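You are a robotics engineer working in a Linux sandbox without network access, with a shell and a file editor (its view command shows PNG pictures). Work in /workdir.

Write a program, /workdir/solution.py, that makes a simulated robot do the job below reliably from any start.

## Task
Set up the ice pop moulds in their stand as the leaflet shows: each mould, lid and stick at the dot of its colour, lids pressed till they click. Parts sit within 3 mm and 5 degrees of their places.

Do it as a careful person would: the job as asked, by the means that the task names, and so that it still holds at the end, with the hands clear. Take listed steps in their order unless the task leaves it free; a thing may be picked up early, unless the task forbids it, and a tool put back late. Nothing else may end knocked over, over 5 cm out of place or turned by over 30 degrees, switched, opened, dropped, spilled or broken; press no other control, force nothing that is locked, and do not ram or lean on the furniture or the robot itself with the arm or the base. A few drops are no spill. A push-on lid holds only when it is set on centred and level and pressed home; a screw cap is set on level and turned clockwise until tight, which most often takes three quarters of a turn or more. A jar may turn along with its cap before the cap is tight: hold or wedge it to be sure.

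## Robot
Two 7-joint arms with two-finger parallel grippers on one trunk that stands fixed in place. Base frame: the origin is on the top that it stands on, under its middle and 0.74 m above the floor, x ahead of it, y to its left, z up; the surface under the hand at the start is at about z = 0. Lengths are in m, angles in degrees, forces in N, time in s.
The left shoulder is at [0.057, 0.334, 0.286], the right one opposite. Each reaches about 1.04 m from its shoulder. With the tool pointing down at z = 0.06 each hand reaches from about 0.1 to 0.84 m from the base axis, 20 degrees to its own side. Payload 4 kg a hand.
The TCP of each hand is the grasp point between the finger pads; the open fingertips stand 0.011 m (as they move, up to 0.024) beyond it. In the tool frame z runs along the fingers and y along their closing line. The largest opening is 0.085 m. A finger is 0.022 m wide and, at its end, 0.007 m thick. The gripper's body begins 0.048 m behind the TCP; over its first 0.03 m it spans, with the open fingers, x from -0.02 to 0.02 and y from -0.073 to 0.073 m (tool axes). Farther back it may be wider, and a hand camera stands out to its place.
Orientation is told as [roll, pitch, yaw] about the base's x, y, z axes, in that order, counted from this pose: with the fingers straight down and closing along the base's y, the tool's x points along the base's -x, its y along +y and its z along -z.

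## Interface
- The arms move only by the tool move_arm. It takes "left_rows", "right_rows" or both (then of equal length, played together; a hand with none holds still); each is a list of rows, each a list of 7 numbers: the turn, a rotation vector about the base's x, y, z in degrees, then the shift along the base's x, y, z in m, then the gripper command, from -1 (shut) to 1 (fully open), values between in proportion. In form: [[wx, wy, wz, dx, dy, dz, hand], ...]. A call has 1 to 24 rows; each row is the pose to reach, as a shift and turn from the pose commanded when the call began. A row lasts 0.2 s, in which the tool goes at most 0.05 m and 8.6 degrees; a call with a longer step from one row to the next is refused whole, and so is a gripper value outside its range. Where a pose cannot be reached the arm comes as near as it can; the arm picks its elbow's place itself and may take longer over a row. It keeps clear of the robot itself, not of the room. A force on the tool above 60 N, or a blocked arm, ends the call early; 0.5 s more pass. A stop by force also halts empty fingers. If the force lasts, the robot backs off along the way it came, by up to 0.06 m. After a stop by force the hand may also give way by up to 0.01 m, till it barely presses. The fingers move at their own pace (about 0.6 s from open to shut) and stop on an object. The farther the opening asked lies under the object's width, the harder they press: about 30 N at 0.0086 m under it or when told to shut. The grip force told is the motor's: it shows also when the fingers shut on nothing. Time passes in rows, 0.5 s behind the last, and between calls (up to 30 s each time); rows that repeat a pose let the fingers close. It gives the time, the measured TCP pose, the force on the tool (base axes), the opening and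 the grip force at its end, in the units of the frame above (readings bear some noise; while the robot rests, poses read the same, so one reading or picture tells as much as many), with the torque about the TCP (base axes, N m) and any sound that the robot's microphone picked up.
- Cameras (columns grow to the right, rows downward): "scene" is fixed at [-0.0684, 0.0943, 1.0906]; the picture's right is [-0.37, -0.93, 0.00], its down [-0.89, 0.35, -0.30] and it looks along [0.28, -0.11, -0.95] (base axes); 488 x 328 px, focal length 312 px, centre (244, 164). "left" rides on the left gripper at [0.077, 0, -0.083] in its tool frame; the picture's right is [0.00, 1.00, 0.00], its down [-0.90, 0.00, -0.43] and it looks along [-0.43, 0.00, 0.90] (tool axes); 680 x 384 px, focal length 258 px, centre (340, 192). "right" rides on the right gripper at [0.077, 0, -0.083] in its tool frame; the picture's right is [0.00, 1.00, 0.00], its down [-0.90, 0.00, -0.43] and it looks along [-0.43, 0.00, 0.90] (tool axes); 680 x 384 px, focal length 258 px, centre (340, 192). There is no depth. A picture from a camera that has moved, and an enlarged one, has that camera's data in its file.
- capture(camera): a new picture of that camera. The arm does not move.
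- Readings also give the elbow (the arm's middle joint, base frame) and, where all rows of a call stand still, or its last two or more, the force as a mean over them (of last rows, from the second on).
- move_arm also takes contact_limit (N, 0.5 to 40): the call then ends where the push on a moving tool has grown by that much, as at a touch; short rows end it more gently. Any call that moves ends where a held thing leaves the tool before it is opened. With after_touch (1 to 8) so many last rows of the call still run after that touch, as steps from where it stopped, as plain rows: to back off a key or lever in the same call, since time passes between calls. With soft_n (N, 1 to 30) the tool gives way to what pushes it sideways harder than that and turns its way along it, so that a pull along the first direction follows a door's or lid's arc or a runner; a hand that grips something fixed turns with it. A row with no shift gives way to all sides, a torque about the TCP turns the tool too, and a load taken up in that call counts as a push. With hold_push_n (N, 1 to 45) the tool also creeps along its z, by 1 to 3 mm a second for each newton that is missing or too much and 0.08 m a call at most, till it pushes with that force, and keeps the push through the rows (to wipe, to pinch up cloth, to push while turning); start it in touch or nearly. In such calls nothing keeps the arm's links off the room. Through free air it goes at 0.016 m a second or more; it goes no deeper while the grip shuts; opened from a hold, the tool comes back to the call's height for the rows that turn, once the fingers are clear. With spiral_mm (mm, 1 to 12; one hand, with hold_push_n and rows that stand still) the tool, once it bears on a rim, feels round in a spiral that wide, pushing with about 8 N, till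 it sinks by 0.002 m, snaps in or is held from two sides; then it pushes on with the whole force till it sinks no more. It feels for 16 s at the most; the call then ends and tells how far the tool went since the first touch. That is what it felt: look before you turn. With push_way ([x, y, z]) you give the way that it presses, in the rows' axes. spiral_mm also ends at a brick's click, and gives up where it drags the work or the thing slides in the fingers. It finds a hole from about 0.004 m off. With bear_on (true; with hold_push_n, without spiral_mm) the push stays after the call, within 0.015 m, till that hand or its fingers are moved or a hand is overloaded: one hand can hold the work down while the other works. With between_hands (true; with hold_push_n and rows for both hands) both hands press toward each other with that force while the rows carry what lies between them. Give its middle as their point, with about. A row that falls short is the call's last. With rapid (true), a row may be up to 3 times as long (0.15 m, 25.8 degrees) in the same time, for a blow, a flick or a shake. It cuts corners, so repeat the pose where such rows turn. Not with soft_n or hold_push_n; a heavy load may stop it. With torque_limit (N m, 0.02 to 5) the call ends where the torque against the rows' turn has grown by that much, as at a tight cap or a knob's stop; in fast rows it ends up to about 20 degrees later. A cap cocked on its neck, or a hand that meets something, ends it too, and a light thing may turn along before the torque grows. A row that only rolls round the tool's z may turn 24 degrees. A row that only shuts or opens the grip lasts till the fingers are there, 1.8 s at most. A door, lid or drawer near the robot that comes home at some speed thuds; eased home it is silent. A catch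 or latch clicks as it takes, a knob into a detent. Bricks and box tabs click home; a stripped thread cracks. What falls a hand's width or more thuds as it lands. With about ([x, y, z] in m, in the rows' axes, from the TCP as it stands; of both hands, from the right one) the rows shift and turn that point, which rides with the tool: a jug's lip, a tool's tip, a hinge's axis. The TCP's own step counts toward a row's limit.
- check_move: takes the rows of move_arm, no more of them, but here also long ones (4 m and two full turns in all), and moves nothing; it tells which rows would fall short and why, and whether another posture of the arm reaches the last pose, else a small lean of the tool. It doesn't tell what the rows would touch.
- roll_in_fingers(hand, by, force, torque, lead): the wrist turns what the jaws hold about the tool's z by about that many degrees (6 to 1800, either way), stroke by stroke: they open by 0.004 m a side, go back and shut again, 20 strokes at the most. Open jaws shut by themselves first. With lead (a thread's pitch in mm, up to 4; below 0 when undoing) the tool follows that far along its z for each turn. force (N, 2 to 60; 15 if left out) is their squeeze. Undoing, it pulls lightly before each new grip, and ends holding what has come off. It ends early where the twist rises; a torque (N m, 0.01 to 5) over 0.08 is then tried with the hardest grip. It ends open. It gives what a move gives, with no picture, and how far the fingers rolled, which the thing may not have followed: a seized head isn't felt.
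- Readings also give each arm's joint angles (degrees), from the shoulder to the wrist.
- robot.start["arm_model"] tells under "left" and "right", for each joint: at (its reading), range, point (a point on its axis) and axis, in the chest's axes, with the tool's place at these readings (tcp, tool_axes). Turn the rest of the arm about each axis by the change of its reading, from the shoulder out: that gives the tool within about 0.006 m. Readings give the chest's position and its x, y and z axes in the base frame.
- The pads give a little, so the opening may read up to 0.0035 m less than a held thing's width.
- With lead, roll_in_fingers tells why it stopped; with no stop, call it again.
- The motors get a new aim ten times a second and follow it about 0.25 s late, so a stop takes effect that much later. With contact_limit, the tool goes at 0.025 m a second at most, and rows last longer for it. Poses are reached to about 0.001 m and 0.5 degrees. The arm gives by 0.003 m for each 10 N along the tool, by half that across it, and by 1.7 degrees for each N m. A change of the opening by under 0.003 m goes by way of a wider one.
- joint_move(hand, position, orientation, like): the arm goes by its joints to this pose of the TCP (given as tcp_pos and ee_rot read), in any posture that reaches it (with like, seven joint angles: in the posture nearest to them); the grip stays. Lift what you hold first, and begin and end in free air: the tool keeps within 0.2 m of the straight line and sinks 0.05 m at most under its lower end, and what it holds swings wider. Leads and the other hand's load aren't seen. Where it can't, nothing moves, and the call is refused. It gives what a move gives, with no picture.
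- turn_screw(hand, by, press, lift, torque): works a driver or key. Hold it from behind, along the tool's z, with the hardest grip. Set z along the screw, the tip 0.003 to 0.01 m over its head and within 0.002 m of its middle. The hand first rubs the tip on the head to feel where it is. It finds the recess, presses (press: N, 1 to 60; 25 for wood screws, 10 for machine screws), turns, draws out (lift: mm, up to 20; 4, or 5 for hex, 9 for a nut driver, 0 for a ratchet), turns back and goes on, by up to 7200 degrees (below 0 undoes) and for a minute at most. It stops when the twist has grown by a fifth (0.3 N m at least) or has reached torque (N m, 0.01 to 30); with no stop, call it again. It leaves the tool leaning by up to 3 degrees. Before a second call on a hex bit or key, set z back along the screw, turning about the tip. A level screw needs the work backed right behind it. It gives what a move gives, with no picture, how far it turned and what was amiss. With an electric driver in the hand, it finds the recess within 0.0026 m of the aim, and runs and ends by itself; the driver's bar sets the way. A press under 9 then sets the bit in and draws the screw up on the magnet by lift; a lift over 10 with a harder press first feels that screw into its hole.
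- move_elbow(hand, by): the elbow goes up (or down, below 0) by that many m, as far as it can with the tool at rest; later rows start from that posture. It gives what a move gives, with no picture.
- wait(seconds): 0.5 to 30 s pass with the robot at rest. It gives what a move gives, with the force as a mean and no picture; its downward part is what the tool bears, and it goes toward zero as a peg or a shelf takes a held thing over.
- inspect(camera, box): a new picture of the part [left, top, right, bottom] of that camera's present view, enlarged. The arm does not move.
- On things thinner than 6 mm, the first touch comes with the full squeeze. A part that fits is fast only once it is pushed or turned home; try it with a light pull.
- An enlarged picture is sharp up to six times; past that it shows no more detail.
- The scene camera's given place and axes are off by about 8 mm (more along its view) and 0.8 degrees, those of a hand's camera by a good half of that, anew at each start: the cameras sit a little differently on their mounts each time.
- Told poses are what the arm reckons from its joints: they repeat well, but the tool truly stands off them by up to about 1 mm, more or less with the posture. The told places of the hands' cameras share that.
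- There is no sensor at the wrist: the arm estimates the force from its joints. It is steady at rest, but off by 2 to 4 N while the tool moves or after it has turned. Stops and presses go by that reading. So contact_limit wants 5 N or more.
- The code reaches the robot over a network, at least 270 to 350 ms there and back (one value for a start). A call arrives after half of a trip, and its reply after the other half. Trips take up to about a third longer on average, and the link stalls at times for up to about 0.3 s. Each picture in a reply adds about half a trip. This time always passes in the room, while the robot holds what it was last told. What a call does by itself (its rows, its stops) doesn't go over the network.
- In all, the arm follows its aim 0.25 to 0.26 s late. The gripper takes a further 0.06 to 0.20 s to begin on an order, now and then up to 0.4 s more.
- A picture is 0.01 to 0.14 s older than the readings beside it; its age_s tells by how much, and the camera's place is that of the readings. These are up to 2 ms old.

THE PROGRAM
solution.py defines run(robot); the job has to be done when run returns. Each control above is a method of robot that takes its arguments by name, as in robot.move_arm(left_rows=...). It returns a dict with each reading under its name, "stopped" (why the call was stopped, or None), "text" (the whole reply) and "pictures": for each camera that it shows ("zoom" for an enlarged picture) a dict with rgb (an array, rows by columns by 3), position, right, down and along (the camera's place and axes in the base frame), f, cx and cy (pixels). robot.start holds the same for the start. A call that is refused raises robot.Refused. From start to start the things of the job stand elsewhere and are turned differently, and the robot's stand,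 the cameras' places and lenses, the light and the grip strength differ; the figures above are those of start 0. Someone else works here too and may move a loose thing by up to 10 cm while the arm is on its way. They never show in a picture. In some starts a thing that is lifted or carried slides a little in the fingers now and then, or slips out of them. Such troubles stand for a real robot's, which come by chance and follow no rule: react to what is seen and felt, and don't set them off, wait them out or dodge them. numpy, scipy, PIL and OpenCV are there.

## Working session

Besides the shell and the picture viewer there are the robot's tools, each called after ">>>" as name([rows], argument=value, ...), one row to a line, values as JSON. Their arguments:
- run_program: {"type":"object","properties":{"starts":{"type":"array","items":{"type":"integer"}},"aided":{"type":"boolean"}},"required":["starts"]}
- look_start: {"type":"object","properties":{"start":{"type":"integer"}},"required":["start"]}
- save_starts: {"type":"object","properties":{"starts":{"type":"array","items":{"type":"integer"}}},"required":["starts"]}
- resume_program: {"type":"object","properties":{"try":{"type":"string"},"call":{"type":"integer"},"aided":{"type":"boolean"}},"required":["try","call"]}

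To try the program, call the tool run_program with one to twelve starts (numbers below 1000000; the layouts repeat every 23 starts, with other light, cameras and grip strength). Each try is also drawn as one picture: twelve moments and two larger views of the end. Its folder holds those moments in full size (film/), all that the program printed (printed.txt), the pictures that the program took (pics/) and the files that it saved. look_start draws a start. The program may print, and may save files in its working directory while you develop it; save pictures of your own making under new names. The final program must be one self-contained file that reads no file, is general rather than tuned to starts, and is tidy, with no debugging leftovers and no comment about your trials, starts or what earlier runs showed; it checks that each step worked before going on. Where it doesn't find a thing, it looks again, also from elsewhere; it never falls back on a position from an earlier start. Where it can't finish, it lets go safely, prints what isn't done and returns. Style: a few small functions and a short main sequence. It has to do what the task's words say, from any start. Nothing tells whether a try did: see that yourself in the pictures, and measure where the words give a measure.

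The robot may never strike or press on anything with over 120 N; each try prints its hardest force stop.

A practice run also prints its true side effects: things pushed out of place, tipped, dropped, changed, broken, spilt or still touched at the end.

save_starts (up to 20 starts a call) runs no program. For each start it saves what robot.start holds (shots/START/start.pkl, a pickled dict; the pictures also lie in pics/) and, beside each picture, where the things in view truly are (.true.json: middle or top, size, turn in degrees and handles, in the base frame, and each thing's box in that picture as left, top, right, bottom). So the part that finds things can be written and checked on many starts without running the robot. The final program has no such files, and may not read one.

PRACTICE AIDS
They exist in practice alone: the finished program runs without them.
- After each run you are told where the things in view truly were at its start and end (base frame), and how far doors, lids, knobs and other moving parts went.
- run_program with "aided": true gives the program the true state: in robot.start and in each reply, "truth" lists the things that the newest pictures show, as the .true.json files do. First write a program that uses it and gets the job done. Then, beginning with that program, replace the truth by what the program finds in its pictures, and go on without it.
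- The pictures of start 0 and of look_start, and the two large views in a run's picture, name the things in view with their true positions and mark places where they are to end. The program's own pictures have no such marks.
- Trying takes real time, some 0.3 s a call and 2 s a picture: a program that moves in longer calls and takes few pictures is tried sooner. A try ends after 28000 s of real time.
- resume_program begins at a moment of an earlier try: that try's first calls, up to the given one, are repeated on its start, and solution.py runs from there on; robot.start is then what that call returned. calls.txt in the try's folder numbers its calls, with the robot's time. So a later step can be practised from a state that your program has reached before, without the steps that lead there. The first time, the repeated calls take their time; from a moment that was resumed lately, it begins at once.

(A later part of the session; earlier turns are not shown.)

```bash
cd /workdir; cat src/a_geometry.py src/b_parts.py src/c_fit.py
```

```text
import collections
import contextlib
import functools
import itertools

import cv2
import numpy as np
from scipy.ndimage import gaussian_filter, gaussian_filter1d, maximum_filter1d
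from scipy.optimize import linear_sum_assignment
from scipy.spatial import ConvexHull
from scipy.spatial.transform import Rotation

MM = 0.001
DEG = np.pi / 180
UP = np.array([0.0, 0.0, 1.0])
DOWN = np.diag([-1.0, 1.0, -1.0, 1.0])


# ---------------------------------------------------------------- poses

def shift(x=0.0, y=0.0, z=0.0):
    pose = np.eye(4)
    pose[:3, 3] = x, y, z
    return pose


def turn(axis, degrees):
    pose = np.eye(4)
    pose[:3, :3] = Rotation.from_euler(axis, degrees, degrees=True).as_matrix()
    return pose


def nudge(step):
    """The pose of a shift (m) followed by a rotation vector (rad)."""
    pose = shift(*step[:3])
    pose[:3, :3] = cv2.Rodrigues(np.array(step[3:], float))[0]
    return pose


def step_of(pose):
    return np.r_[pose[:3, 3], Rotation.from_matrix(pose[:3, :3]).as_rotvec()]


def inv(pose):
    return np.linalg.inv(pose)


def apply(pose, points):
    return points @ pose[:3, :3].T + pose[:3, 3]


def unit(vectors):
    return vectors / (np.linalg.norm(vectors, axis=-1, keepdims=True) + 1e-12)


def raised(pose, height, way=UP):
    return shift(*height * way) @ pose


def yaw_of(pose):
    return np.arctan2(pose[1, 0], pose[0, 0]) / DEG


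def levelled(pose, height):
    return shift(*pose[:2, 3], height) @ turn("z", yaw_of(pose))


def tilt_of(pose):
    return np.arccos(np.clip(pose[2, 2], -1, 1)) / DEG


def gap(a, b):
    """Distance (m) and angle (degrees) between two poses."""
    step = step_of(inv(a) @ b)
    return np.linalg.norm(step[:3]), np.linalg.norm(step[3:]) / DEG


# ---------------------------------------------------------------- shapes

def ring(z, size_x, size_y, radius=0.0, x=0.0, y=0.0):
    """Corners of a level rounded rectangle that is given in mm."""
    count = 1 if radius == 0 else 3 if 2 * radius < min(size_x, size_y) else 6
    points = []
    for quarter, (sx, sy) in enumerate([(1, 1), (-1, 1), (-1, -1), (1, -1)]):
        share = np.linspace(0, 1, count) if count == 3 else (np.arange(count) + 0.5) / count
        for angle in (quarter + share) * np.pi / 2:
            points.append([x + sx * (size_x / 2 - radius) + radius * np.cos(angle),
                           y + sy * (size_y / 2 - radius) + radius * np.sin(angle), z])
    return np.array(points) * MM


class Solid:
    """A convex body between two rings; `rims` tells which of them show as edges."""

    def __init__(self, low, high, rims=(True, True)):
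        self.low, self.high, self.rims = low, high, rims
        self.points = np.vstack([low, high])
        self.planes = np.unique(ConvexHull(self.points).equations.round(7), axis=0)
        normals = unit(np.cross(np.roll(low, -1, axis=0) - low, high - low))
        self.sides = normals * np.sign(((low - self.points.mean(0)) * normals).sum(1))[:, None]

    def outline(self, eye):
        """The side edges that form the outline as seen from `eye`."""
        facing = ((eye - self.low) * self.sides).sum(1) > 0
        edges = facing != np.roll(facing, 1)
        return self.low[edges], self.high[edges]

    def hides(self, eye, points, margin):
        near = self.planes[:, :3] @ eye + self.planes[:, 3] - margin
        far = points @ self.planes[:, :3].T + self.planes[:, 3] - margin
        crossing = near / np.where(near == far, 1e-12, near - far)
        enter = np.where(near > 0, np.where(far < 0, crossing, 2.0), 0.0).max(1)
        leave = np.where((near <= 0) & (far > 0), crossing, 1.0).min(1)
        return enter < leave


def block(z0, z1, size_x, size_y, radius=0.0, x=0.0, y=0.0, rims=(True, True)):
    return Solid(ring(z0, size_x, size_y, radius, x, y), ring(z1, size_x, size_y, radius, x, y), rims)


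def along(starts, ends, spacing):
    """Evenly spread points on line segments, with the segments' directions."""
    counts = np.maximum(1, np.round(np.linalg.norm(ends - starts, axis=1) / spacing)).astype(int)
    which = np.repeat(np.arange(len(counts)), counts)
    share = np.concatenate([(np.arange(n) + 0.5) / n for n in counts] + [[]])
    return starts[which] + share[:, None] * (ends - starts)[which], unit(ends - starts)[which]


class Shape:
    """A thing as convex solids, with `marks`: the rings of holes and prints on its top faces."""

    def __init__(self, solids, marks=(), spacing=1.2 * MM):
        self.solids, self.marks, self.spacing = solids, list(marks), spacing
        self.points = np.vstack([s.points for s in solids])
        self.middle = (self.points.min(0) + self.points.max(0)) / 2
        self.half = np.ptp(self.points, axis=0) / 2
        self.radius = np.linalg.norm(self.half)
        rings = [r for s in solids for r, shows in zip((s.low, s.high), s.rims) if shows] + self.marks
        self.rims = along(np.vstack(rings), np.vstack([np.roll(r, -1, axis=0) for r in rings]), spacing)

    def hides(self, eye, points, margin):
        return np.any([s.hides(eye, points, margin) for s in self.solids], axis=0)

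    def distance(self, points):
        """How far the points lie outside the shape, at the least; below zero inside it."""
        return np.min([(points @ s.planes[:, :3].T + s.planes[:, 3]).max(-1) for s in self.solids], axis=0)

    def lowest(self, pose):
        return apply(pose, self.points)[:, 2].min()

    def edges(self, eye):
        """Points on the edges that are visible from `eye`, and the edges' directions."""
        sides = [along(*s.outline(eye), 1.5 * self.spacing) for s in self.solids]
        points, directions = (np.vstack(column) for column in zip(self.rims, *sides))
        free = ~self.hides(eye, points + unit(eye - points) * 0.4 * MM, -0.02 * MM)
        return points[free], directions[free]

    def skin(self):
        """Points all over the surface; the thinner a solid, the closer they lie."""
        points = []
        for s in self.solids:
            spacing = np.clip(0.45 * np.ptp(s.points, axis=0).min(), 6 * MM, 18 * MM)
            for share in np.linspace(0, 1, int(np.linalg.norm(s.high - s.low, axis=1).max() / spacing) + 2):
                level = s.low + share * (s.high - s.low)
                points += [level, along(level, np.roll(level, -1, axis=0), spacing)[0], level.mean(0)]
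        return np.vstack(points)

    def core(self):
        """Points spread through the inside."""
        volumes, random = np.array([ConvexHull(s.points).volume for s in self.solids]), np.random.default_rng(0)
        points = []
        for s in random.choice(self.solids, 150, p=volumes / volumes.sum()):
            level = s.low + random.uniform(0.1, 0.9) * (s.high - s.low)
            rim = random.dirichlet([1, 1]) @ np.roll(level, random.integers(len(level)), axis=0)[:2]
            points.append(level.mean(0) + 0.85 * np.sqrt(random.uniform()) * (rim - level.mean(0)))
        return np.array(points)


def joined(bodies):
    """One shape made of (shape, pose) pairs."""
    return Shape([Solid(apply(pose, s.low), apply(pose, s.high), s.rims) for shape, pose in bodies for s in shape.solids],
                 [apply(pose, mark) for shape, pose in bodies for mark in shape.marks], 3 * MM)


# ---------------------------------------------------------------- the things of the job (mm)

COLOURS = ("red", "orange", "yellow", "green", "blue", "purple")
SLOT_X = [46.0 * (i - 2.5) for i in range(6)]
POST_X, POST_Y = (-150.0, 150.0), 4.0


def post(x):
    return [block(8, 74, 16, 16, 8, x, POST_Y, rims=(False, True)),
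            block(74, 83.5, 9.2, 9.2, 4.6, x, POST_Y, rims=(False, False)),
            Solid(ring(83.5, 9.2, 9.2, 4.6, x, POST_Y), ring(86, 6, 6, 3, x, POST_Y), (False, True))]


STAND = Shape([block(0, 6.5, 332, 92, rims=(False, True)), *post(POST_X[0]), *post(POST_X[1])],
              [ring(8.2, 16.3, 16.3, 8.15, x, -35) for x in SLOT_X], 3 * MM)
PLATE = Shape([block(0, 9, 324, 58, rims=(False, True))],
              [ring(9, 25.6, 45.6, x=x) for x in SLOT_X] + [ring(9, 10.2, 10.2, 5.1, x) for x in POST_X], 3 * MM)
MOULD = Shape([Solid(ring(0, 19.5, 38.3, 3), ring(72, 24.1, 43.6, 3), (True, False)), block(72, 84, 29, 50, 3.6)],
              [ring(84, 19.4, 39.4, 1.8)])
LID = Shape([block(0, 6, 18.5, 37.5, 2, rims=(True, False)), block(6, 10, 29, 50, 3),
             block(10, 22, 14, 24, 2.8, rims=(False, True))], [ring(22, 7, 14.4, 0.8)], 0.9 * MM)
STICK = Shape([Solid(ring(0, 1, 5.7), ring(4, 2.1, 9.7), (True, False)),
               block(4, 74, 2.1, 9.7, rims=(False, False)), block(74, 77, 10, 20, 2),
               block(77, 105.5, 6.4, 14, 2, rims=(False, False)),
               Solid(ring(105.5, 6.4, 14, 2), ring(110, 5, 9.8, 1.5), (False, True))], (), 0.9 * MM)
BLOCK = Shape([block(0, 38.5, 217, 40.4, rims=(False, True))], (), 3 * MM)
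LEAFLET = Shape([Solid(ring(0, 421, 1), ring(264, 421, 1, y=149))], (), 8 * MM)

DOT = Shape([block(8, 8.4, 17, 17, 8.5, y=-35 - POST_Y)])
DOTS = np.array([[x, -35, 8.2] for x in SLOT_X]) * MM
STICK_BEDS = [shift(x * MM, 0, 5 * MM) for x in np.linspace(-91.5, 91.5, 6)]


# ---------------------------------------------------------------- the robot's own bodies (mm)

MOUNT = shift(0.0769, 0, -0.0833) @ turn("y", -25.5) @ turn("z", 90)
FULL_OPENING = 0.085
HAND_BACK = Shape([block(-165, -90, 78, 78, 39), block(-116, -75, 66, 28, x=66), block(-120, -75, 30, 44, x=-45),
                   block(-166, -129, 52, 92, x=55)])
BALL = Shape([block(-50, 50, 110, 110, 55)])
COLUMNS = [(Shape([block(0, 125, 110, 110, 55), block(125, 1100, 44, 44, 22)]), np.eye(4)),
           *[(Shape([block(0, 150, 116, 116, 58), block(150, 345, 124, 124, 62)]), shift(0.06, y)) for y in (0.33, -0.33)]]


def tip_reach(opening):
    """How far the fingertips stand beyond the TCP; they swing on an arc."""
    return 0.0244 + np.sqrt(0.05715 ** 2 - (opening / 2 - 0.0065) ** 2) - 0.05715


def pads(opening, layers=((0, 1.55), (1.55, 6.6))):
    """The two finger pads, each a rubber layer on a plate with rounded tips."""
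    solids, middle = [], tip_reach(opening) / MM - 18.75
    for side, layer in itertools.product((-1, 1), layers):
        faces = [np.vstack([ring(side * (opening / MM / 2 + depth), 22, 37.5, radius, y=middle)[half]
                            for radius, half in ((4.4, slice(0, 6)), (0.1, slice(6, 12)))])[:, [0, 2, 1]]
                 for depth in layer]
        solids.append(Solid(*faces, (layer[0] == 0, True)))
    return Shape(solids)


@functools.lru_cache(None)
def fingers(opening_mm):
    """The fingers with their linkage, and the palm."""
    half, tip = opening_mm / 2, tip_reach(opening_mm * MM) / MM
    solids = [block(-90, -62, 40, 90), *pads(opening_mm * MM, [(0, 6.6)]).solids]
    for side in (-1, 1):
        solids += [block(tip - 37.5, tip - 6.5, 16, 6.4, y=side * (half + 9.8)),
                   block(tip - 57, tip - 35.5, 28, 32, y=side * (half + 16)),
                   Solid(ring(-66, 39, 60, y=side * 41), ring(tip - 46, 39, 32, y=side * (half + 17))),
                   block(-90, -66, 39, 40, y=side * 51)]
    return Shape(solids, (), 5 * MM)


# ---------------------------------------------------------------- pictures

WOOD, LIGHT, GREY, DARK, TABLE, OTHER = range(6, 12)
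HUES = [(-22, 13, 0.3), (13, 37, 0.4), (37, 75, 0.33), (85, 165, 0.27), (200, 235, 0.36), (245, 315, 0.25)]
TABLE_RGB = np.array([97.0, 112.0, 130.0])


class View:
    """A picture with its camera; `screens` are the (shape, pose) pairs that block its sight."""

    def __init__(self, picture):
        self.rgb = np.asarray(picture["rgb"])
        self.f = picture["f"]
        self.centre = np.array([picture["cx"], picture["cy"]]) - 0.5
        axes = np.array([picture["right"], picture["down"], picture["along"]], float).T
        self.told = shift(*picture["position"])
        self.told[:3, :3] = Rotation.from_matrix(axes).as_matrix()
        self.camera, self.tool = self.told, self.told @ inv(MOUNT)
        self.smooth = cv2.GaussianBlur(self.rgb.astype(np.float32), (0, 0), 0.8)
        self.screens, self.labels = [], None

    def classify(self, balance):
        """Labels each pixel with a part's colour, or as WOOD, LIGHT, GREY, DARK, TABLE or OTHER."""
        colours = cv2.GaussianBlur(self.rgb.astype(np.float32), (0, 0), 0.5) * np.float32(balance / 255)
        hue, saturation, value = cv2.split(cv2.cvtColor(colours, cv2.COLOR_RGB2HSV))
        hue = (hue + 30) % 360 - 30
        self.labels = np.full(hue.shape, OTHER, np.uint8)
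        self.labels[(abs(hue - 212) < 22) & (saturation > 0.15)] = TABLE
        self.labels[saturation < 0.17] = np.select([value > 0.5, value > 0.36], [LIGHT, GREY], DARK)[saturation < 0.17]
        for label, (low, high, least) in enumerate(HUES):
            self.labels[(hue >= low) & (hue < high) & (saturation > least) & (value > 0.1)] = label
        self.labels[(abs(hue - 33) < 4.5) & (abs(saturation - 0.38) < 0.14)] = WOOD

    def silhouette(self, bodies):
        """The pixels that some (shape, pose) pairs cover."""
        mask = np.zeros(self.rgb.shape[:2], np.uint8)
        frame = np.float32([[0, 0], [1, 0], [1, 1], [0, 1]]) * np.float32(mask.shape[::-1]) * 1.2 - 20
        for shape, pose in bodies:
            for solid in shape.solids:
                points = apply(pose, solid.points)
                depth = (points - self.camera[:3, 3]) @ self.camera[:3, 2] - 5 * MM
                i, j = np.nonzero((depth[:, None] > 0) & (depth <= 0))
                cuts = points[i] + (points[j] - points[i]) * (depth[i] / (depth[i] - depth[j]))[:, None]
                pixels = self.project(np.vstack([points[depth > 0], cuts]))
                if len(pixels):
                    hull = np.float32(cv2.convexHull(np.float32(pixels)))
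                    area, hull = cv2.intersectConvexConvex(hull, frame)
                    if area > 0:
                        cv2.fillConvexPoly(mask, np.rint(hull * 4).astype(np.int32), 1, shift=2)
        return mask > 0

    def project(self, points):
        local = apply(inv(self.camera), points)
        return self.f * local[..., :2] / np.maximum(local[..., 2:], 1e-3) + self.centre

    def holds(self, pixels, border=0):
        size = np.array(self.rgb.shape[1::-1])
        return ((pixels >= border) & (pixels <= size - 1 - border)).all(-1)

    def shows(self, points, screens=()):
        """Which of the points lie in the picture with nothing known in front of them."""
        eye, free = self.camera[:3, 3], self.holds(self.project(points), 3)
        rays = unit(points - eye)
        for shape, pose in [*self.screens, *screens]:
            near = free & (np.linalg.norm(np.cross(rays, apply(pose, shape.middle) - eye), axis=1) < shape.radius)
            if near.any():
                free[near] = ~shape.hides(apply(inv(pose), eye), apply(inv(pose), points[near]), 0.7 * MM)
        return free

    def labels_at(self, points, screens=()):
        columns, rows = np.rint(self.project(points[self.shows(points, screens)])).astype(int).T
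        return self.labels[rows, columns]

    def sample(self, image, pixels):
        pixels = pixels.astype(np.float32)
        return cv2.remap(image, pixels[..., 0], pixels[..., 1], cv2.INTER_LINEAR,
                         borderMode=cv2.BORDER_REPLICATE)


class Edges:
    """A shape's visible edge points in one view, and the picture's edges found across them."""

    def __init__(self, view, shape, pose, reach, screens=()):
        self.view = view
        eye = view.camera[:3, 3]
        points, directions = shape.edges(apply(inv(pose), eye))
        keep = view.shows(apply(pose, points), screens)
        self.points, directions = points[keep], directions[keep]
        self.pixels = view.project(apply(pose, self.points))
        tangents = unit(view.project(apply(pose, self.points + 0.2 * MM * directions)) - self.pixels)
        self.normals = tangents[:, ::-1] * [1, -1]
        self.scale = view.f / np.linalg.norm(apply(pose, shape.middle) - eye)
        self.span = int(np.clip(reach * self.scale, 3, 90)) + 2
        self.strength, self.places = self.peaks(tangents)

    def peaks(self, tangents):
        offsets = np.arange(-self.span, self.span + 1.0)
        if not len(self.points):
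            return np.zeros((2, 0, len(offsets)))
        lines = self.pixels[:, None] + offsets[:, None] * self.normals[:, None]
        stride = np.clip(0.4 * MM * self.scale, 0.7, 2.0)
        colours = np.mean([self.view.sample(self.view.smooth, lines + k * stride * tangents[:, None])
                           for k in (-1, 0, 1)], axis=0)
        slope = np.linalg.norm(np.gradient(colours, axis=1), axis=2)
        before, after = np.roll(slope, 1, axis=1), np.roll(slope, -1, axis=1)
        peak = (slope >= maximum_filter1d(slope, 3, axis=1)) & self.view.holds(lines, 1)
        peak[:, [0, -1]] = False
        fine = 0.5 * (after - before) / np.maximum(2 * slope - before - after, 1e-6)
        strength = slope ** 2 / (slope ** 2 + 3.0 ** 2) * (0.7 + 0.3 * np.minimum(slope / 20, 1))
        return np.where(peak, strength, 0.0), offsets + np.where(peak, fine, 0.0)

    def offsets(self, pose):
        """How far (pixels) each point lies off its starting place when the shape is at `pose`."""
        return ((self.view.project(apply(pose, self.points)) - self.pixels) * self.normals).sum(1)

    def slopes(self, pose, frame):
        """How the offsets change as the shape moves along and about the axes of `frame`."""
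        points, camera = apply(pose, self.points), self.view.camera
        local = apply(inv(camera), points)
        across = np.c_[self.normals, -(self.normals * local[:, :2]).sum(1) / local[:, 2]] * self.view.f / local[:, 2:]
        across = across @ camera[:3, :3].T @ frame[:3, :3]
        return np.c_[across, np.cross(apply(inv(frame), points), across)]

    def match(self, pose, blur):
        """For each point the distance (pixels) to the likeliest edge, and the trust in it."""
        misses = self.places - self.offsets(pose)[:, None]
        trust = self.strength * np.exp(-0.5 * (misses / max(blur * self.scale, 0.8)) ** 2)
        best = np.arange(len(misses)), trust.argmax(1)
        return misses[best], trust[best]

    def votes(self, pose, frame, steps, blur):
        """The support that the picture gives to each of many small steps from `pose`."""
        width = max(blur * self.scale, 0.8)
        field = np.minimum(gaussian_filter1d(self.strength, width, axis=1, mode="constant") * width * 2.5, 1)
        field[:, [0, -1]] = 0
        columns = np.float32(steps) @ np.float32(self.slopes(pose, frame).T) + (self.span + 0.5)
        columns = np.clip(columns, 0, 2 * self.span).astype(np.int32)
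        return np.float32(field).take(columns + np.arange(len(field)) * field.shape[1]).sum(1)


def fit(shape, pose, views, spread, search=None, screens=(), frame=None):
    """Lays the shape's edges on those of the views.

    Returns its pose and the share of its edges that matched, among those of the direction that matched worst.
    `spread` is how far the pose may stray and `search` how far to look first, both as three
    shifts (mm) and three turns (degrees) in `frame`, or else in the shape's own frame.
    """
    units = np.array([MM] * 3 + [DEG] * 3)
    frame = pose if frame is None else frame
    offset = inv(frame) @ pose
    if search is not None:
        search = np.array(search) * units
        arms = apply(offset, shape.points)
        travel = np.r_[search[:3], search[3:] * [np.abs(np.delete(arms, k, 1)).max() for k in range(3)]].max()
        count = 17 if np.count_nonzero(search) <= 3 else 9
        for zoom in (1.0, 3.0 / count):
            steps = np.stack(np.meshgrid(*[np.linspace(-s, s, count) * zoom if s else 0.0 for s in search]), -1)
            steps = steps.reshape(-1, 6)
            votes = sum(Edges(v, shape, frame @ offset, 1.5 * zoom * travel, screens)
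                        .votes(frame @ offset, frame, steps, zoom * travel / count) for v in views)
            frame = frame @ nudge(steps[np.argmax(votes - 1e-3 * np.linalg.norm(steps, axis=1))])
    start, stiffness = frame, 1 / np.maximum(np.array(spread) * units, 1e-7) ** 2
    for blurs in ([0.8, 0.8, 0.6, 0.5], [0.4, 0.3, 0.3, 0.2]):
        edges = [Edges(v, shape, frame @ offset, 2.5 * MM, screens) for v in views]
        for blur in blurs:
            normal, pull = np.diag(stiffness), -stiffness * step_of(inv(start) @ frame)
            for e in edges:
                misses, trust = e.match(frame @ offset, blur * MM)
                slopes = e.slopes(frame @ offset, frame)
                weighted = slopes.T * trust / (1.0 + (0.5 * MM * e.scale) ** 2)
                normal, pull = normal + weighted @ slopes, pull + weighted @ misses
            frame = frame @ nudge(np.linalg.solve(normal, pull))
    matched = np.concatenate([e.match(frame @ offset, 0.35 * MM)[1] for e in edges]) > 0.3
    weights = (np.vstack([e.normals for e in edges]) @ ring(0, 2000, 2000, 1000)[:12, :2].T) ** 2
    return frame @ offset, (matched @ weights / np.maximum(weights.sum(0), 10)).min()


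def best_fit(fits):
    """The first of the (pose, share) pairs, unless it leaves doubt and a later one is clearly better."""
    best, bar = None, -1.0
    for pose, share in fits:
        if share > bar:
            best, bar = (pose, share), share + (0.06 if best is None else 0.0)
        if best[1] > 0.9:
            break
    return best


def fit_pads(view, opening):
    """The camera's true place on the hand, as a correction to its told pose, and the share that matched."""
    shape = pads(opening)
    pose, share = max((fit(shape, view.tool @ shift(x * MM, 0, z * MM), [view], [6, 6, 6, 0.6, 0.6, 0.6],
                           [5, 10, 5, 0, 0, 0]) for x in (-7, 0, 7) for z in (-7, 0, 7)), key=lambda f: f[1])
    return inv(view.told) @ view.tool @ inv(pose) @ view.told, share


def calibrate(correction, fixed, loose, views):
    """Refines a camera's correction by things of known pose and by things that lie on the table.

    `fixed` holds (shape, pose, view) triples and `loose` (shape, pose) pairs that `views` show.
    """
    start, poses = correction, [pose for _, pose in loose]
    spread = np.array([4, 4, 4, 0.5, 0.5, 0.5] + [50, 50, 0.3, 0.1, 0.1, 10] * len(loose))
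    stiffness = 1 / (spread * np.tile([MM] * 3 + [DEG] * 3, len(loose) + 1)) ** 2
    for blur in (2.5, 1.5, 1.0, 0.6, 0.4, 0.3):
        strayed = [inv(start) @ correction] + [inv(a) @ b for (_, a), b in zip(loose, poses)]
        normal, pull = np.diag(stiffness), -stiffness * np.concatenate([step_of(s) for s in strayed])
        sights = [(*sight, 0) for sight in fixed]
        sights += [(loose[i][0], pose, view, i + 1) for i, pose in enumerate(poses) for view in views]
        for shape, pose, view, index in sights:
            view.camera = view.told @ correction
            edges = Edges(view, shape, pose, 5 * MM)
            misses, trust = edges.match(pose, (blur if index else 0.3) * MM)
            slopes = np.zeros((len(misses), len(spread)))
            slopes[:, 6 * index:6 * index + 6] = edges.slopes(pose, pose)
            slopes[:, :6] = -edges.slopes(pose, view.camera)
            weighted = slopes.T * trust / (1.0 + (0.5 * MM * edges.scale) ** 2)
            normal, pull = normal + weighted @ slopes, pull + weighted @ misses
        steps = np.linalg.solve(normal, pull).reshape(-1, 6)
        correction = correction @ nudge(steps[0])
        poses = [pose @ nudge(step) for pose, step in zip(poses, steps[1:])]
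    return correction
```

```bash
cd /workdir; cat src/d_kin.py src/e_search.py src/f_hand.py
```

```text
# ---------------------------------------------------------------- the arms' geometry

SIDE = {"left": 1, "right": -1}
UPPER_ARM, FOREARM, HAND = 0.4208, 0.3143, 0.3095
JOINT_LIMITS = np.array([165, 115, 165, 141, 165, 112, 160])


def shoulder(side):
    return np.array([0.06, 0.33 * side, 0.285])


def rot(axis, degrees):
    c, s = np.cos(degrees * DEG), np.sin(degrees * DEG)
    return np.array([[c, 0, s], [0, 1, 0], [-s, 0, c]] if axis == "y" else [[c, -s, 0], [s, c, 0], [0, 0, 1]])


def forward(side, joints):
    """The tool's pose, and the places of shoulder, elbow and wrist, at these joint angles."""
    q = joints * [-side, 1, side, 1, side, 1, side]
    upper = rot("z", q[0]) @ rot("y", q[1])
    lower = upper @ rot("z", q[2]) @ rot("y", q[3])
    elbow = shoulder(side) + UPPER_ARM * upper[:, 2]
    wrist = elbow + FOREARM * lower[:, 2]
    tool = np.eye(4)
    tool[:3, :3] = lower @ rot("z", q[4]) @ rot("y", q[5]) @ rot("z", q[6] + 180)
    tool[:3, 3] = wrist + HAND * tool[:3, 2]
    return tool, np.array([shoulder(side), elbow, wrist])


def backward(side, tool, swivel=0.0):
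    """Joint angles for a tool pose, the elbow `swivel` degrees off upright; None if out of reach."""
    line = tool[:3, 3] - HAND * tool[:3, 2] - shoulder(side)
    length = np.linalg.norm(line)
    if not 0.2 < length < UPPER_ARM + FOREARM - 0.012:
        return None
    ahead = line / length
    aside = unit(np.cross(UP, ahead))
    outward = np.cos(swivel * DEG) * np.cross(ahead, aside) + np.sin(swivel * DEG) * aside
    cosine = (UPPER_ARM ** 2 + length ** 2 - FOREARM ** 2) / (2 * UPPER_ARM * length)
    upper = cosine * ahead + np.sqrt(1 - cosine ** 2) * outward
    sense = 1 if upper[:2] @ ahead[:2] >= 0 else -1
    q = [np.arctan2(sense * upper[1], sense * upper[0]) / DEG, sense * np.arccos(upper[2]) / DEG]
    frame = rot("z", q[0]) @ rot("y", q[1])
    for direction in (unit(line - UPPER_ARM * upper), tool[:3, 2]):
        x, y, z = frame.T @ direction
        q += [np.arctan2(y, x) / DEG, np.arccos(np.clip(z, -1, 1)) / DEG]
        frame = frame @ rot("z", q[-2]) @ rot("y", q[-1])
    x, y, _ = frame.T @ tool[:3, 0]
    joints = np.array(q + [np.arctan2(-y, -x) / DEG]) * [-side, 1, side, 1, side, 1, side]
    return joints if (np.abs(joints) <= JOINT_LIMITS).all() else None


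def joint_steps(start, end):
    return np.linspace(start, end, 2 + int(np.abs(end - start).max() / 4))[1:]


def upright_tool(x, y, z, yaw):
    return shift(x, y, z) @ turn("z", yaw) @ DOWN


# ---------------------------------------------------------------- finding things

SEARCH_AREA = (-0.06, 0.98, -0.76, 0.76)


class Thing:
    """A thing in the room; `paints` are the labels of its pixels, `pose` is None while it is not found."""

    def __init__(self, name, shape, paints):
        self.name, self.shape, self.paints = name, shape, paints
        self.pose = None

    def paint_seen(self, pose, views, screens):
        """The share of its inside that shows its paint at this pose, and the number of points in sight."""
        labels = np.concatenate([view.labels_at(apply(pose, self.shape.core), screens) for view in views])
        hits = np.isin(labels, self.paints)
        return hits.sum() / max(np.where(hits | (labels >= WOOD), 1, 0.4).sum(), 1), len(labels)


def paint_shares(views, masks, xs, ys, z, doubt=0.7):
    """For each point of a level grid, the share of the views that show a paint in line with it."""
    step, total = xs[1] - xs[0], 0
    for view, mask in zip(views, masks):
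        plane = inv(view.camera)[:3] @ np.array([[0, step, xs[0]], [step, 0, ys[0]], [0, 0, z], [0, 0, 1]])
        lens = np.array([[view.f, 0, view.centre[0]], [0, view.f, view.centre[1]], [0, 0, 1]])
        total = total + cv2.warpPerspective(mask, lens @ plane, (len(ys), len(xs)),
                                            flags=cv2.INTER_LINEAR | cv2.WARP_INVERSE_MAP)
    return total[..., 0] / (total[..., 1] + doubt)


def paint_masks(paints, views, screens):
    """For each view, where it shows the paints, and how much each pixel has to say on that."""
    masks = []
    for view in views:
        seen, hit = ~view.silhouette(view.screens + screens), np.isin(view.labels, paints)
        masks.append(np.float32(np.dstack([hit & seen, np.where(hit | (view.labels >= WOOD), 1, 0.4) * seen])))
    return masks


def stencils(shape, levels, step, yaws):
    """Level slices of a shape at each yaw, weighing +1 in all inside it and -1 in all around it."""
    reach = int(np.linalg.norm(shape.points[:, :2], axis=1).max() / step) + 4
    offsets = step * np.arange(-reach, reach + 1)
    points = np.stack(np.meshgrid(offsets, offsets, levels, indexing="ij"), -1)
    distance = shape.distance(points) / step
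    inside, around = np.clip(0.6 - distance, 0, 1), (distance > 1) & (distance < 3.5)
    weights = np.float32(inside / inside.sum() - around / around.sum())
    return np.array([cv2.warpAffine(weights, cv2.getRotationMatrix2D((reach, reach), yaw, 1), weights.shape[:2])
                     for yaw in yaws])


def likely_poses(thing, views, screens, outline):
    """The few poses, best first, at which a thing that stands on the table would account for its paint."""
    masks = paint_masks(thing.paints, views, screens)
    step = max(4 * MM, thing.shape.radius / 24)
    xs, ys = np.arange(*SEARCH_AREA[:2], step), np.arange(*SEARCH_AREA[2:], step)
    yaws = np.linspace(0, 360, 2 * int(2.4 * thing.shape.radius / step), endpoint=False)
    off_table = overhang(outline, np.stack(np.meshgrid(xs, ys, indexing="ij"), -1)) > 0.03 - 0.35 * thing.shape.radius
    height = 2 * thing.shape.half[2]
    levels = np.r_[height * np.linspace(0.07, 0.93, 5), height + 3 * step]
    shares = np.float32([paint_shares(views, masks, xs, ys, z) for z in levels])
    kernels = stencils(thing.shape, levels, step, yaws).transpose(0, 3, 1, 2)
    promise = sum(cv2.filter2D(s, -1, k, borderType=cv2.BORDER_CONSTANT) for s, k in zip(shares, kernels.mean(0)))
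    i, j = np.unravel_index(np.argsort(off_table - promise, axis=None)[:2000], promise.shape)
    padded = np.pad(shares, [(0, 0)] + [(kernels.shape[-1] // 2,) * 2] * 2)
    patches = np.lib.stride_tricks.sliding_window_view(padded, kernels.shape[1:])[0, i, j]
    scores = np.tensordot(patches, kernels, ([1, 2, 3], [1, 2, 3]))
    least, poses = max(0.7 * scores.max(), 0.12), []
    while len(poses) < 3 and scores.max() > least:
        n, k = np.unravel_index(scores.argmax(), scores.shape)
        poses.append(shift(xs[i[n]], ys[j[n]]) @ turn("z", yaws[k]))
        scores[np.hypot(i - i[n], j - j[n]) < 7] = -1
    return poses


def stray_paint(thing, views, screens, outline):
    """The few places, best first, at which the views agree on a thing's paint outside the `screens`."""
    masks = paint_masks(thing.paints, views, screens)
    xs, ys, zs = np.arange(*SEARCH_AREA[:2], 0.005), np.arange(*SEARCH_AREA[2:], 0.005), np.arange(0.004, 0.16, 0.007)
    grid = np.stack(np.meshgrid(xs, ys, zs, indexing="ij"), -1)
    shares = np.dstack([paint_shares(views, masks, xs, ys, z, 2.0) for z in zs])
    scores = gaussian_filter(shares ** 4, thing.shape.radius / 0.02, mode="constant")
    scores *= (overhang(outline, grid[:, :, :1]) < 0.03)
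    least, places = max(0.1 * scores.max(), 1e-4), []
    while len(places) < 3 and scores.max() > least:
        places.append(grid[np.unravel_index(scores.argmax(), scores.shape)])
        scores[np.linalg.norm(grid - places[-1], axis=-1) < 1.5 * thing.shape.radius] = 0
    return places


def tangent_planes(view, paints, screens, centre, radius):
    """Planes through the camera that enclose the patch of paint near `centre`, as rows (normal, offset)."""
    mask = np.uint8(paint_masks(paints, [view], screens)[0][..., 0])
    _, patches, stats, middles = cv2.connectedComponentsWithStats(cv2.morphologyEx(mask, cv2.MORPH_OPEN, None))
    eye = view.camera[:3, 3]
    near = np.linalg.norm(middles - view.project(centre), axis=1) < radius * view.f / np.linalg.norm(centre - eye)
    areas = np.r_[0, (stats[:, cv2.CC_STAT_AREA] * near)[1:]]
    if areas.max() < 100:
        return np.zeros((0, 4))
    pixels = np.argwhere((areas > 0.1 * areas.max())[patches])[:, ::-1] - view.centre
    directions = ring(0, 2000, 2000, 1000)[:, :2]
    normals = unit(np.c_[directions, -(pixels @ directions.T).max(0) / view.f]) @ view.camera[:3, :3].T
    return np.c_[normals, normals @ eye]


def enclosed_poses(shape, planes):
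    """A few unlike poses, best first, at which a shape touches the planes; where it is hidden it may pass them."""
    corners, normals = shape.points[ConvexHull(shape.points).vertices], planes[:, :3]

    def placed(turns):
        reach = np.max([turns.apply(corner) @ normals.T for corner in corners], axis=0)
        gaps, weights = planes[:, 3] - reach, np.ones_like(reach)
        for scale in (8 * MM, 3 * MM, 1.5 * MM):
            weighted = normals.T * weights[:, None]
            places = np.linalg.solve(weighted @ normals, weighted @ gaps[..., None])[..., 0]
            misses = gaps - places @ normals.T
            weights = np.where(misses > 0, 1.0, 0.5) / (1 + (misses / scale) ** 2)
        return places, (np.where(misses > 0, 1.0, 0.5) * np.log1p((misses / scale) ** 2)).sum(1)

    random = np.random.default_rng(0)
    turns = Rotation.from_quat(random.normal(size=(6000, 4)))
    errors = placed(turns)[1]
    for _ in range(8):
        best = turns[errors.argmin()]
        apart = np.minimum(*((turns.inv() * best * Rotation.from_euler("z", a)).magnitude() for a in (0, np.pi)))
        errors[apart < 35 * DEG] = np.inf
        for spread in (8, 4, 2, 1):
            trials = best * Rotation.from_rotvec(random.normal(0, spread * DEG, (150, 3)))
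            places, misfits = placed(trials)
            best = trials[misfits.argmin()]
        yield nudge(np.r_[places[misfits.argmin()], best.as_rotvec()])


def settle(shape, pose, views, reach, angle, screens=(), slack=1):
    """Fits a thing that lies on something level; it may be `reach` (mm) and `angle` off in that plane."""
    spread = [reach, reach, 0.7 * slack, 0.3 * slack, 0.3 * slack, angle]
    return fit(shape, pose, views, spread, [reach, reach, 0, 0, 0, angle], screens, levelled(pose, pose[2, 3]))


def best_match(thing, guesses, views, screens, angle=14.0):
    """The upright guess that the views bear out best, as fitted; None if they bear out none."""
    reach = max(7.0, thing.shape.radius / MM / 12)
    angle = min(angle, 1.2 * reach * MM / np.linalg.norm(thing.shape.half[:2]) / DEG)
    best, best_merit = None, 0.0
    for guess in guesses:
        if thing.paint_seen(guess, views, screens)[0] > 0.2:
            pose, share = settle(thing.shape, guess, views, reach, angle, screens)
            paint, count = thing.paint_seen(pose, views, screens)
            if share > 0.4 and paint > 0.33 and count > 60 and share * paint > best_merit:
                best, best_merit = levelled(pose, guess[2, 3]), share * paint
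    return best


def any_pose(thing, guess, views, screens, namesakes):
    """The pose of a thing that is near `guess` and may lie any way, from close views; None if it isn't there."""
    centre, radius = apply(guess, thing.shape.middle), thing.shape.radius + 0.02
    planes = [tangent_planes(view, thing.paints, namesakes, centre, radius) for view in views]
    guesses = list(enclosed_poses(thing.shape, np.vstack(planes))) if sum(len(p) > 0 for p in planes) > 1 else []
    best, best_merit = None, 0.0
    for pose in [guess, *guesses]:
        for search in ([3, 3, 3, 0, 0, 0], None):
            pose, share = fit(thing.shape, pose, views, [3, 3, 3, 6, 6, 6], search, screens,
                              pose @ shift(*thing.shape.middle))
        paint = thing.paint_seen(pose, views, screens)[0]
        if share > 0.6 and paint > 0.4 and thing.shape.lowest(pose) > -4 * MM and share * paint > best_merit:
            best, best_merit = pose, share * paint
    return best


def read_dots(stand_pose, views, screens):
    """For each colour the number of the slot that has its dot; None if the dots don't show clearly."""
    spots = np.vstack([ring(0, 7, 7, 3.5)[::3], [[0, 0, 0]]])
    votes = np.array([np.bincount(np.concatenate([v.labels_at(apply(stand_pose, dot + spots), screens)
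                                                  for v in views]), minlength=OTHER + 1)[:6] for dot in DOTS]).T
    colours, slots = linear_sum_assignment(-votes)
    return slots if (votes[colours, slots] > 0.6 * votes.sum(0)[slots] + 2).sum() >= 5 else None


def table_outline(views):
    """The sides of the table top as seen, as rows (a, b, c) with a x + b y + c below zero on it."""
    xs, ys = np.arange(-0.2, 1.1, 0.01), np.arange(-1.0, 1.0, 0.01)
    top = np.uint8(paint_shares(views, paint_masks([TABLE], views, COLUMNS), xs, ys, 0) > 0.45)
    i, j = np.nonzero(cv2.erode(top, np.ones((3, 3), np.uint8)))
    return ConvexHull(np.vstack([np.c_[xs[i], ys[j]], [[-0.1, 0.42], [-0.1, -0.42]]])).equations


def overhang(outline, points):
    """How far the points lie beyond the table's sides."""
    return (points[..., :2] @ outline[:, :2].T + outline[:, 2]).max(-1)


def colour_balance(views):
    """The gains that give the table top, which fills most of these views, its usual colour."""
    grid = np.stack(np.meshgrid(np.arange(0.1, 0.5, 0.01), np.arange(-0.45, 0.45, 0.01), 0), -1).reshape(-1, 3)
    colours = np.vstack([v.sample(v.smooth, v.project(grid)[:, None])[v.shows(grid), 0] for v in views])
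    usual = np.median(colours, axis=0)
    for _ in range(3):
        tint = np.linalg.norm(unit(colours) - unit(usual), axis=1)
        usual = np.median(colours[tint <= np.median(tint)], axis=0)
    return TABLE_RGB / usual


# ---------------------------------------------------------------- moving a hand

class Trouble(Exception):
    """A step did not work out; things have to be looked at and planned anew."""


def spaced(poses, speed):
    """Poses one row apart along a path, with a soft start and stop."""
    steps = [step_of(inv(a) @ b) for a, b in zip(poses, poses[1:])]
    efforts = [max(np.linalg.norm(s[:3]) / 0.046, np.linalg.norm(s[3:]) / (8 * DEG), 1e-6) / speed for s in steps]
    marks = np.r_[0, np.cumsum(efforts)]
    count = int(np.ceil(marks[-1] + 1.2)) if marks[-1] > 0.4 else 1
    paces = np.minimum(1, 0.4 + 0.6 * np.minimum(np.arange(count), np.arange(count)[::-1]))
    result = []
    for mark in marks[-1] * np.cumsum(paces) / paces.sum():
        i = min(np.searchsorted(marks, mark, "right") - 1, len(steps) - 1)
        result.append(poses[i] @ nudge(steps[i] * (mark - marks[i]) / efforts[i]))
    return result


class Hand:
    """One arm with its gripper and camera; `load` is the part it holds and `held` its pose in the tool frame."""

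    def __init__(self, robot, name):
        self.robot, self.name, self.side = robot, name, SIDE[name]
        self.correction, self.balance = np.eye(4), np.ones(3)
        self.grip, self.load, self.held, self.clicked = 1.0, None, None, False
        self.lens = View(robot.start["pictures"][name])
        self.note(robot.start)

    def note(self, reply):
        self.pose = shift(*reply[self.name + "_tcp_pos"])
        self.pose[:3, :3] = Rotation.from_euler("xyz", reply[self.name + "_ee_rot"], degrees=True).as_matrix()
        self.pose = self.pose @ DOWN
        self.joints = np.array(reply[self.name + "_joint angles"])
        self.opening = reply[self.name + "_opening"]
        self.clicked |= any(line.startswith("heard") and ("snap" in line or "click" in line)
                            for line in reply["text"].splitlines())

    def order(self, control, **arguments):
        """Calls a control that moves the arm; tells whether the arm got to the end unhindered."""
        reply = control(**arguments)
        self.note(reply)
        if "left the tool" in (reply["stopped"] or ""):
            raise Trouble("it slipped out of the fingers")
        return not reply["stopped"] and "out of reach" not in reply["text"]

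    def rows(self, start, poses):
        turns = [Rotation.from_matrix(p[:3, :3] @ start[:3, :3].T).as_rotvec(degrees=True) for p in poses]
        return {self.name + "_rows": [[*map(float, np.r_[w, p[:3, 3] - start[:3, 3]]), self.grip]
                                      for w, p in zip(turns, poses)]}

    def follow(self, path, speed=1.0, **options):
        """Goes through the poses of `path`; tells whether it got to the end unhindered."""
        poses = [self.pose] + spaced([self.pose, *path], speed)
        for first in range(0, len(poses) - 1, 20):
            if not self.order(self.robot.move_arm, **self.rows(poses[first], poses[first + 1:first + 21]), **options):
                return False
        self.pose = path[-1]
        return True

    def go(self, path, **options):
        if not self.follow(path, **options):
            raise Trouble(f"the {self.name} hand was held up")

    def rise(self, height):
        self.follow([raised(self.pose, height)])

    def swing(self, joints):
        """Takes up a posture by moving the joints or, if the robot won't, by leading the tool the same way."""
        pose = forward(self.side, joints)[0] @ DOWN
        angles = Rotation.from_matrix(pose[:3, :3]).as_euler("xyz", degrees=True)
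        try:
            if not self.order(self.robot.joint_move, hand=self.name, position=pose[:3, 3].tolist(),
                              orientation=angles.tolist(), like=joints.tolist()):
                raise Trouble(f"the {self.name} hand was held up")
        except self.robot.Refused:
            self.go([forward(self.side, step)[0] for step in joint_steps(self.joints, joints)], speed=0.6)

    def set_opening(self, width):
        self.grip = float(np.clip(2 * width / FULL_OPENING - 1, -1, 1))
        self.follow([self.pose])

    def release(self, opening):
        """Opens the fingers and draws them back."""
        self.set_opening(opening)
        self.load = None
        self.follow([self.pose @ shift(z=-0.05)], speed=0.6)

    def body(self):
        return fingers(round(self.opening / MM)), self.pose

    def skin(self):
        """Points all over the hand and its load, in the tool frame."""
        load = [apply(self.held, self.load.shape.skin)] if self.load else []
        return np.vstack([self.body()[0].skin, HAND_BACK.skin, *load])

    def box_around(self, points):
        self.lens.camera = self.pose @ MOUNT @ self.correction
        pixels, size = self.lens.project(points), np.array(self.lens.rgb.shape[1::-1])
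        low, high = np.clip([pixels.min(0) - 14, pixels.max(0) + 14], 0, size)
        extent = size * np.clip(((high - low) / size).max(), 0.22, 1)
        corner = np.clip((low + high - extent) / 2, 0, size - extent)
        return [int(value) for value in np.r_[corner, corner + extent]]

    def look(self, points=None):
        """A new view, enlarged to the given points if there are any."""
        if points is None:
            view = View(self.robot.capture(camera=self.name)["pictures"][self.name])
        else:
            view = View(self.robot.inspect(camera=self.name, box=self.box_around(points))["pictures"]["zoom"])
        self.pose = view.tool
        view.camera, view.screens = view.told @ self.correction, [self.body()]
        view.classify(self.balance)
        return view
```

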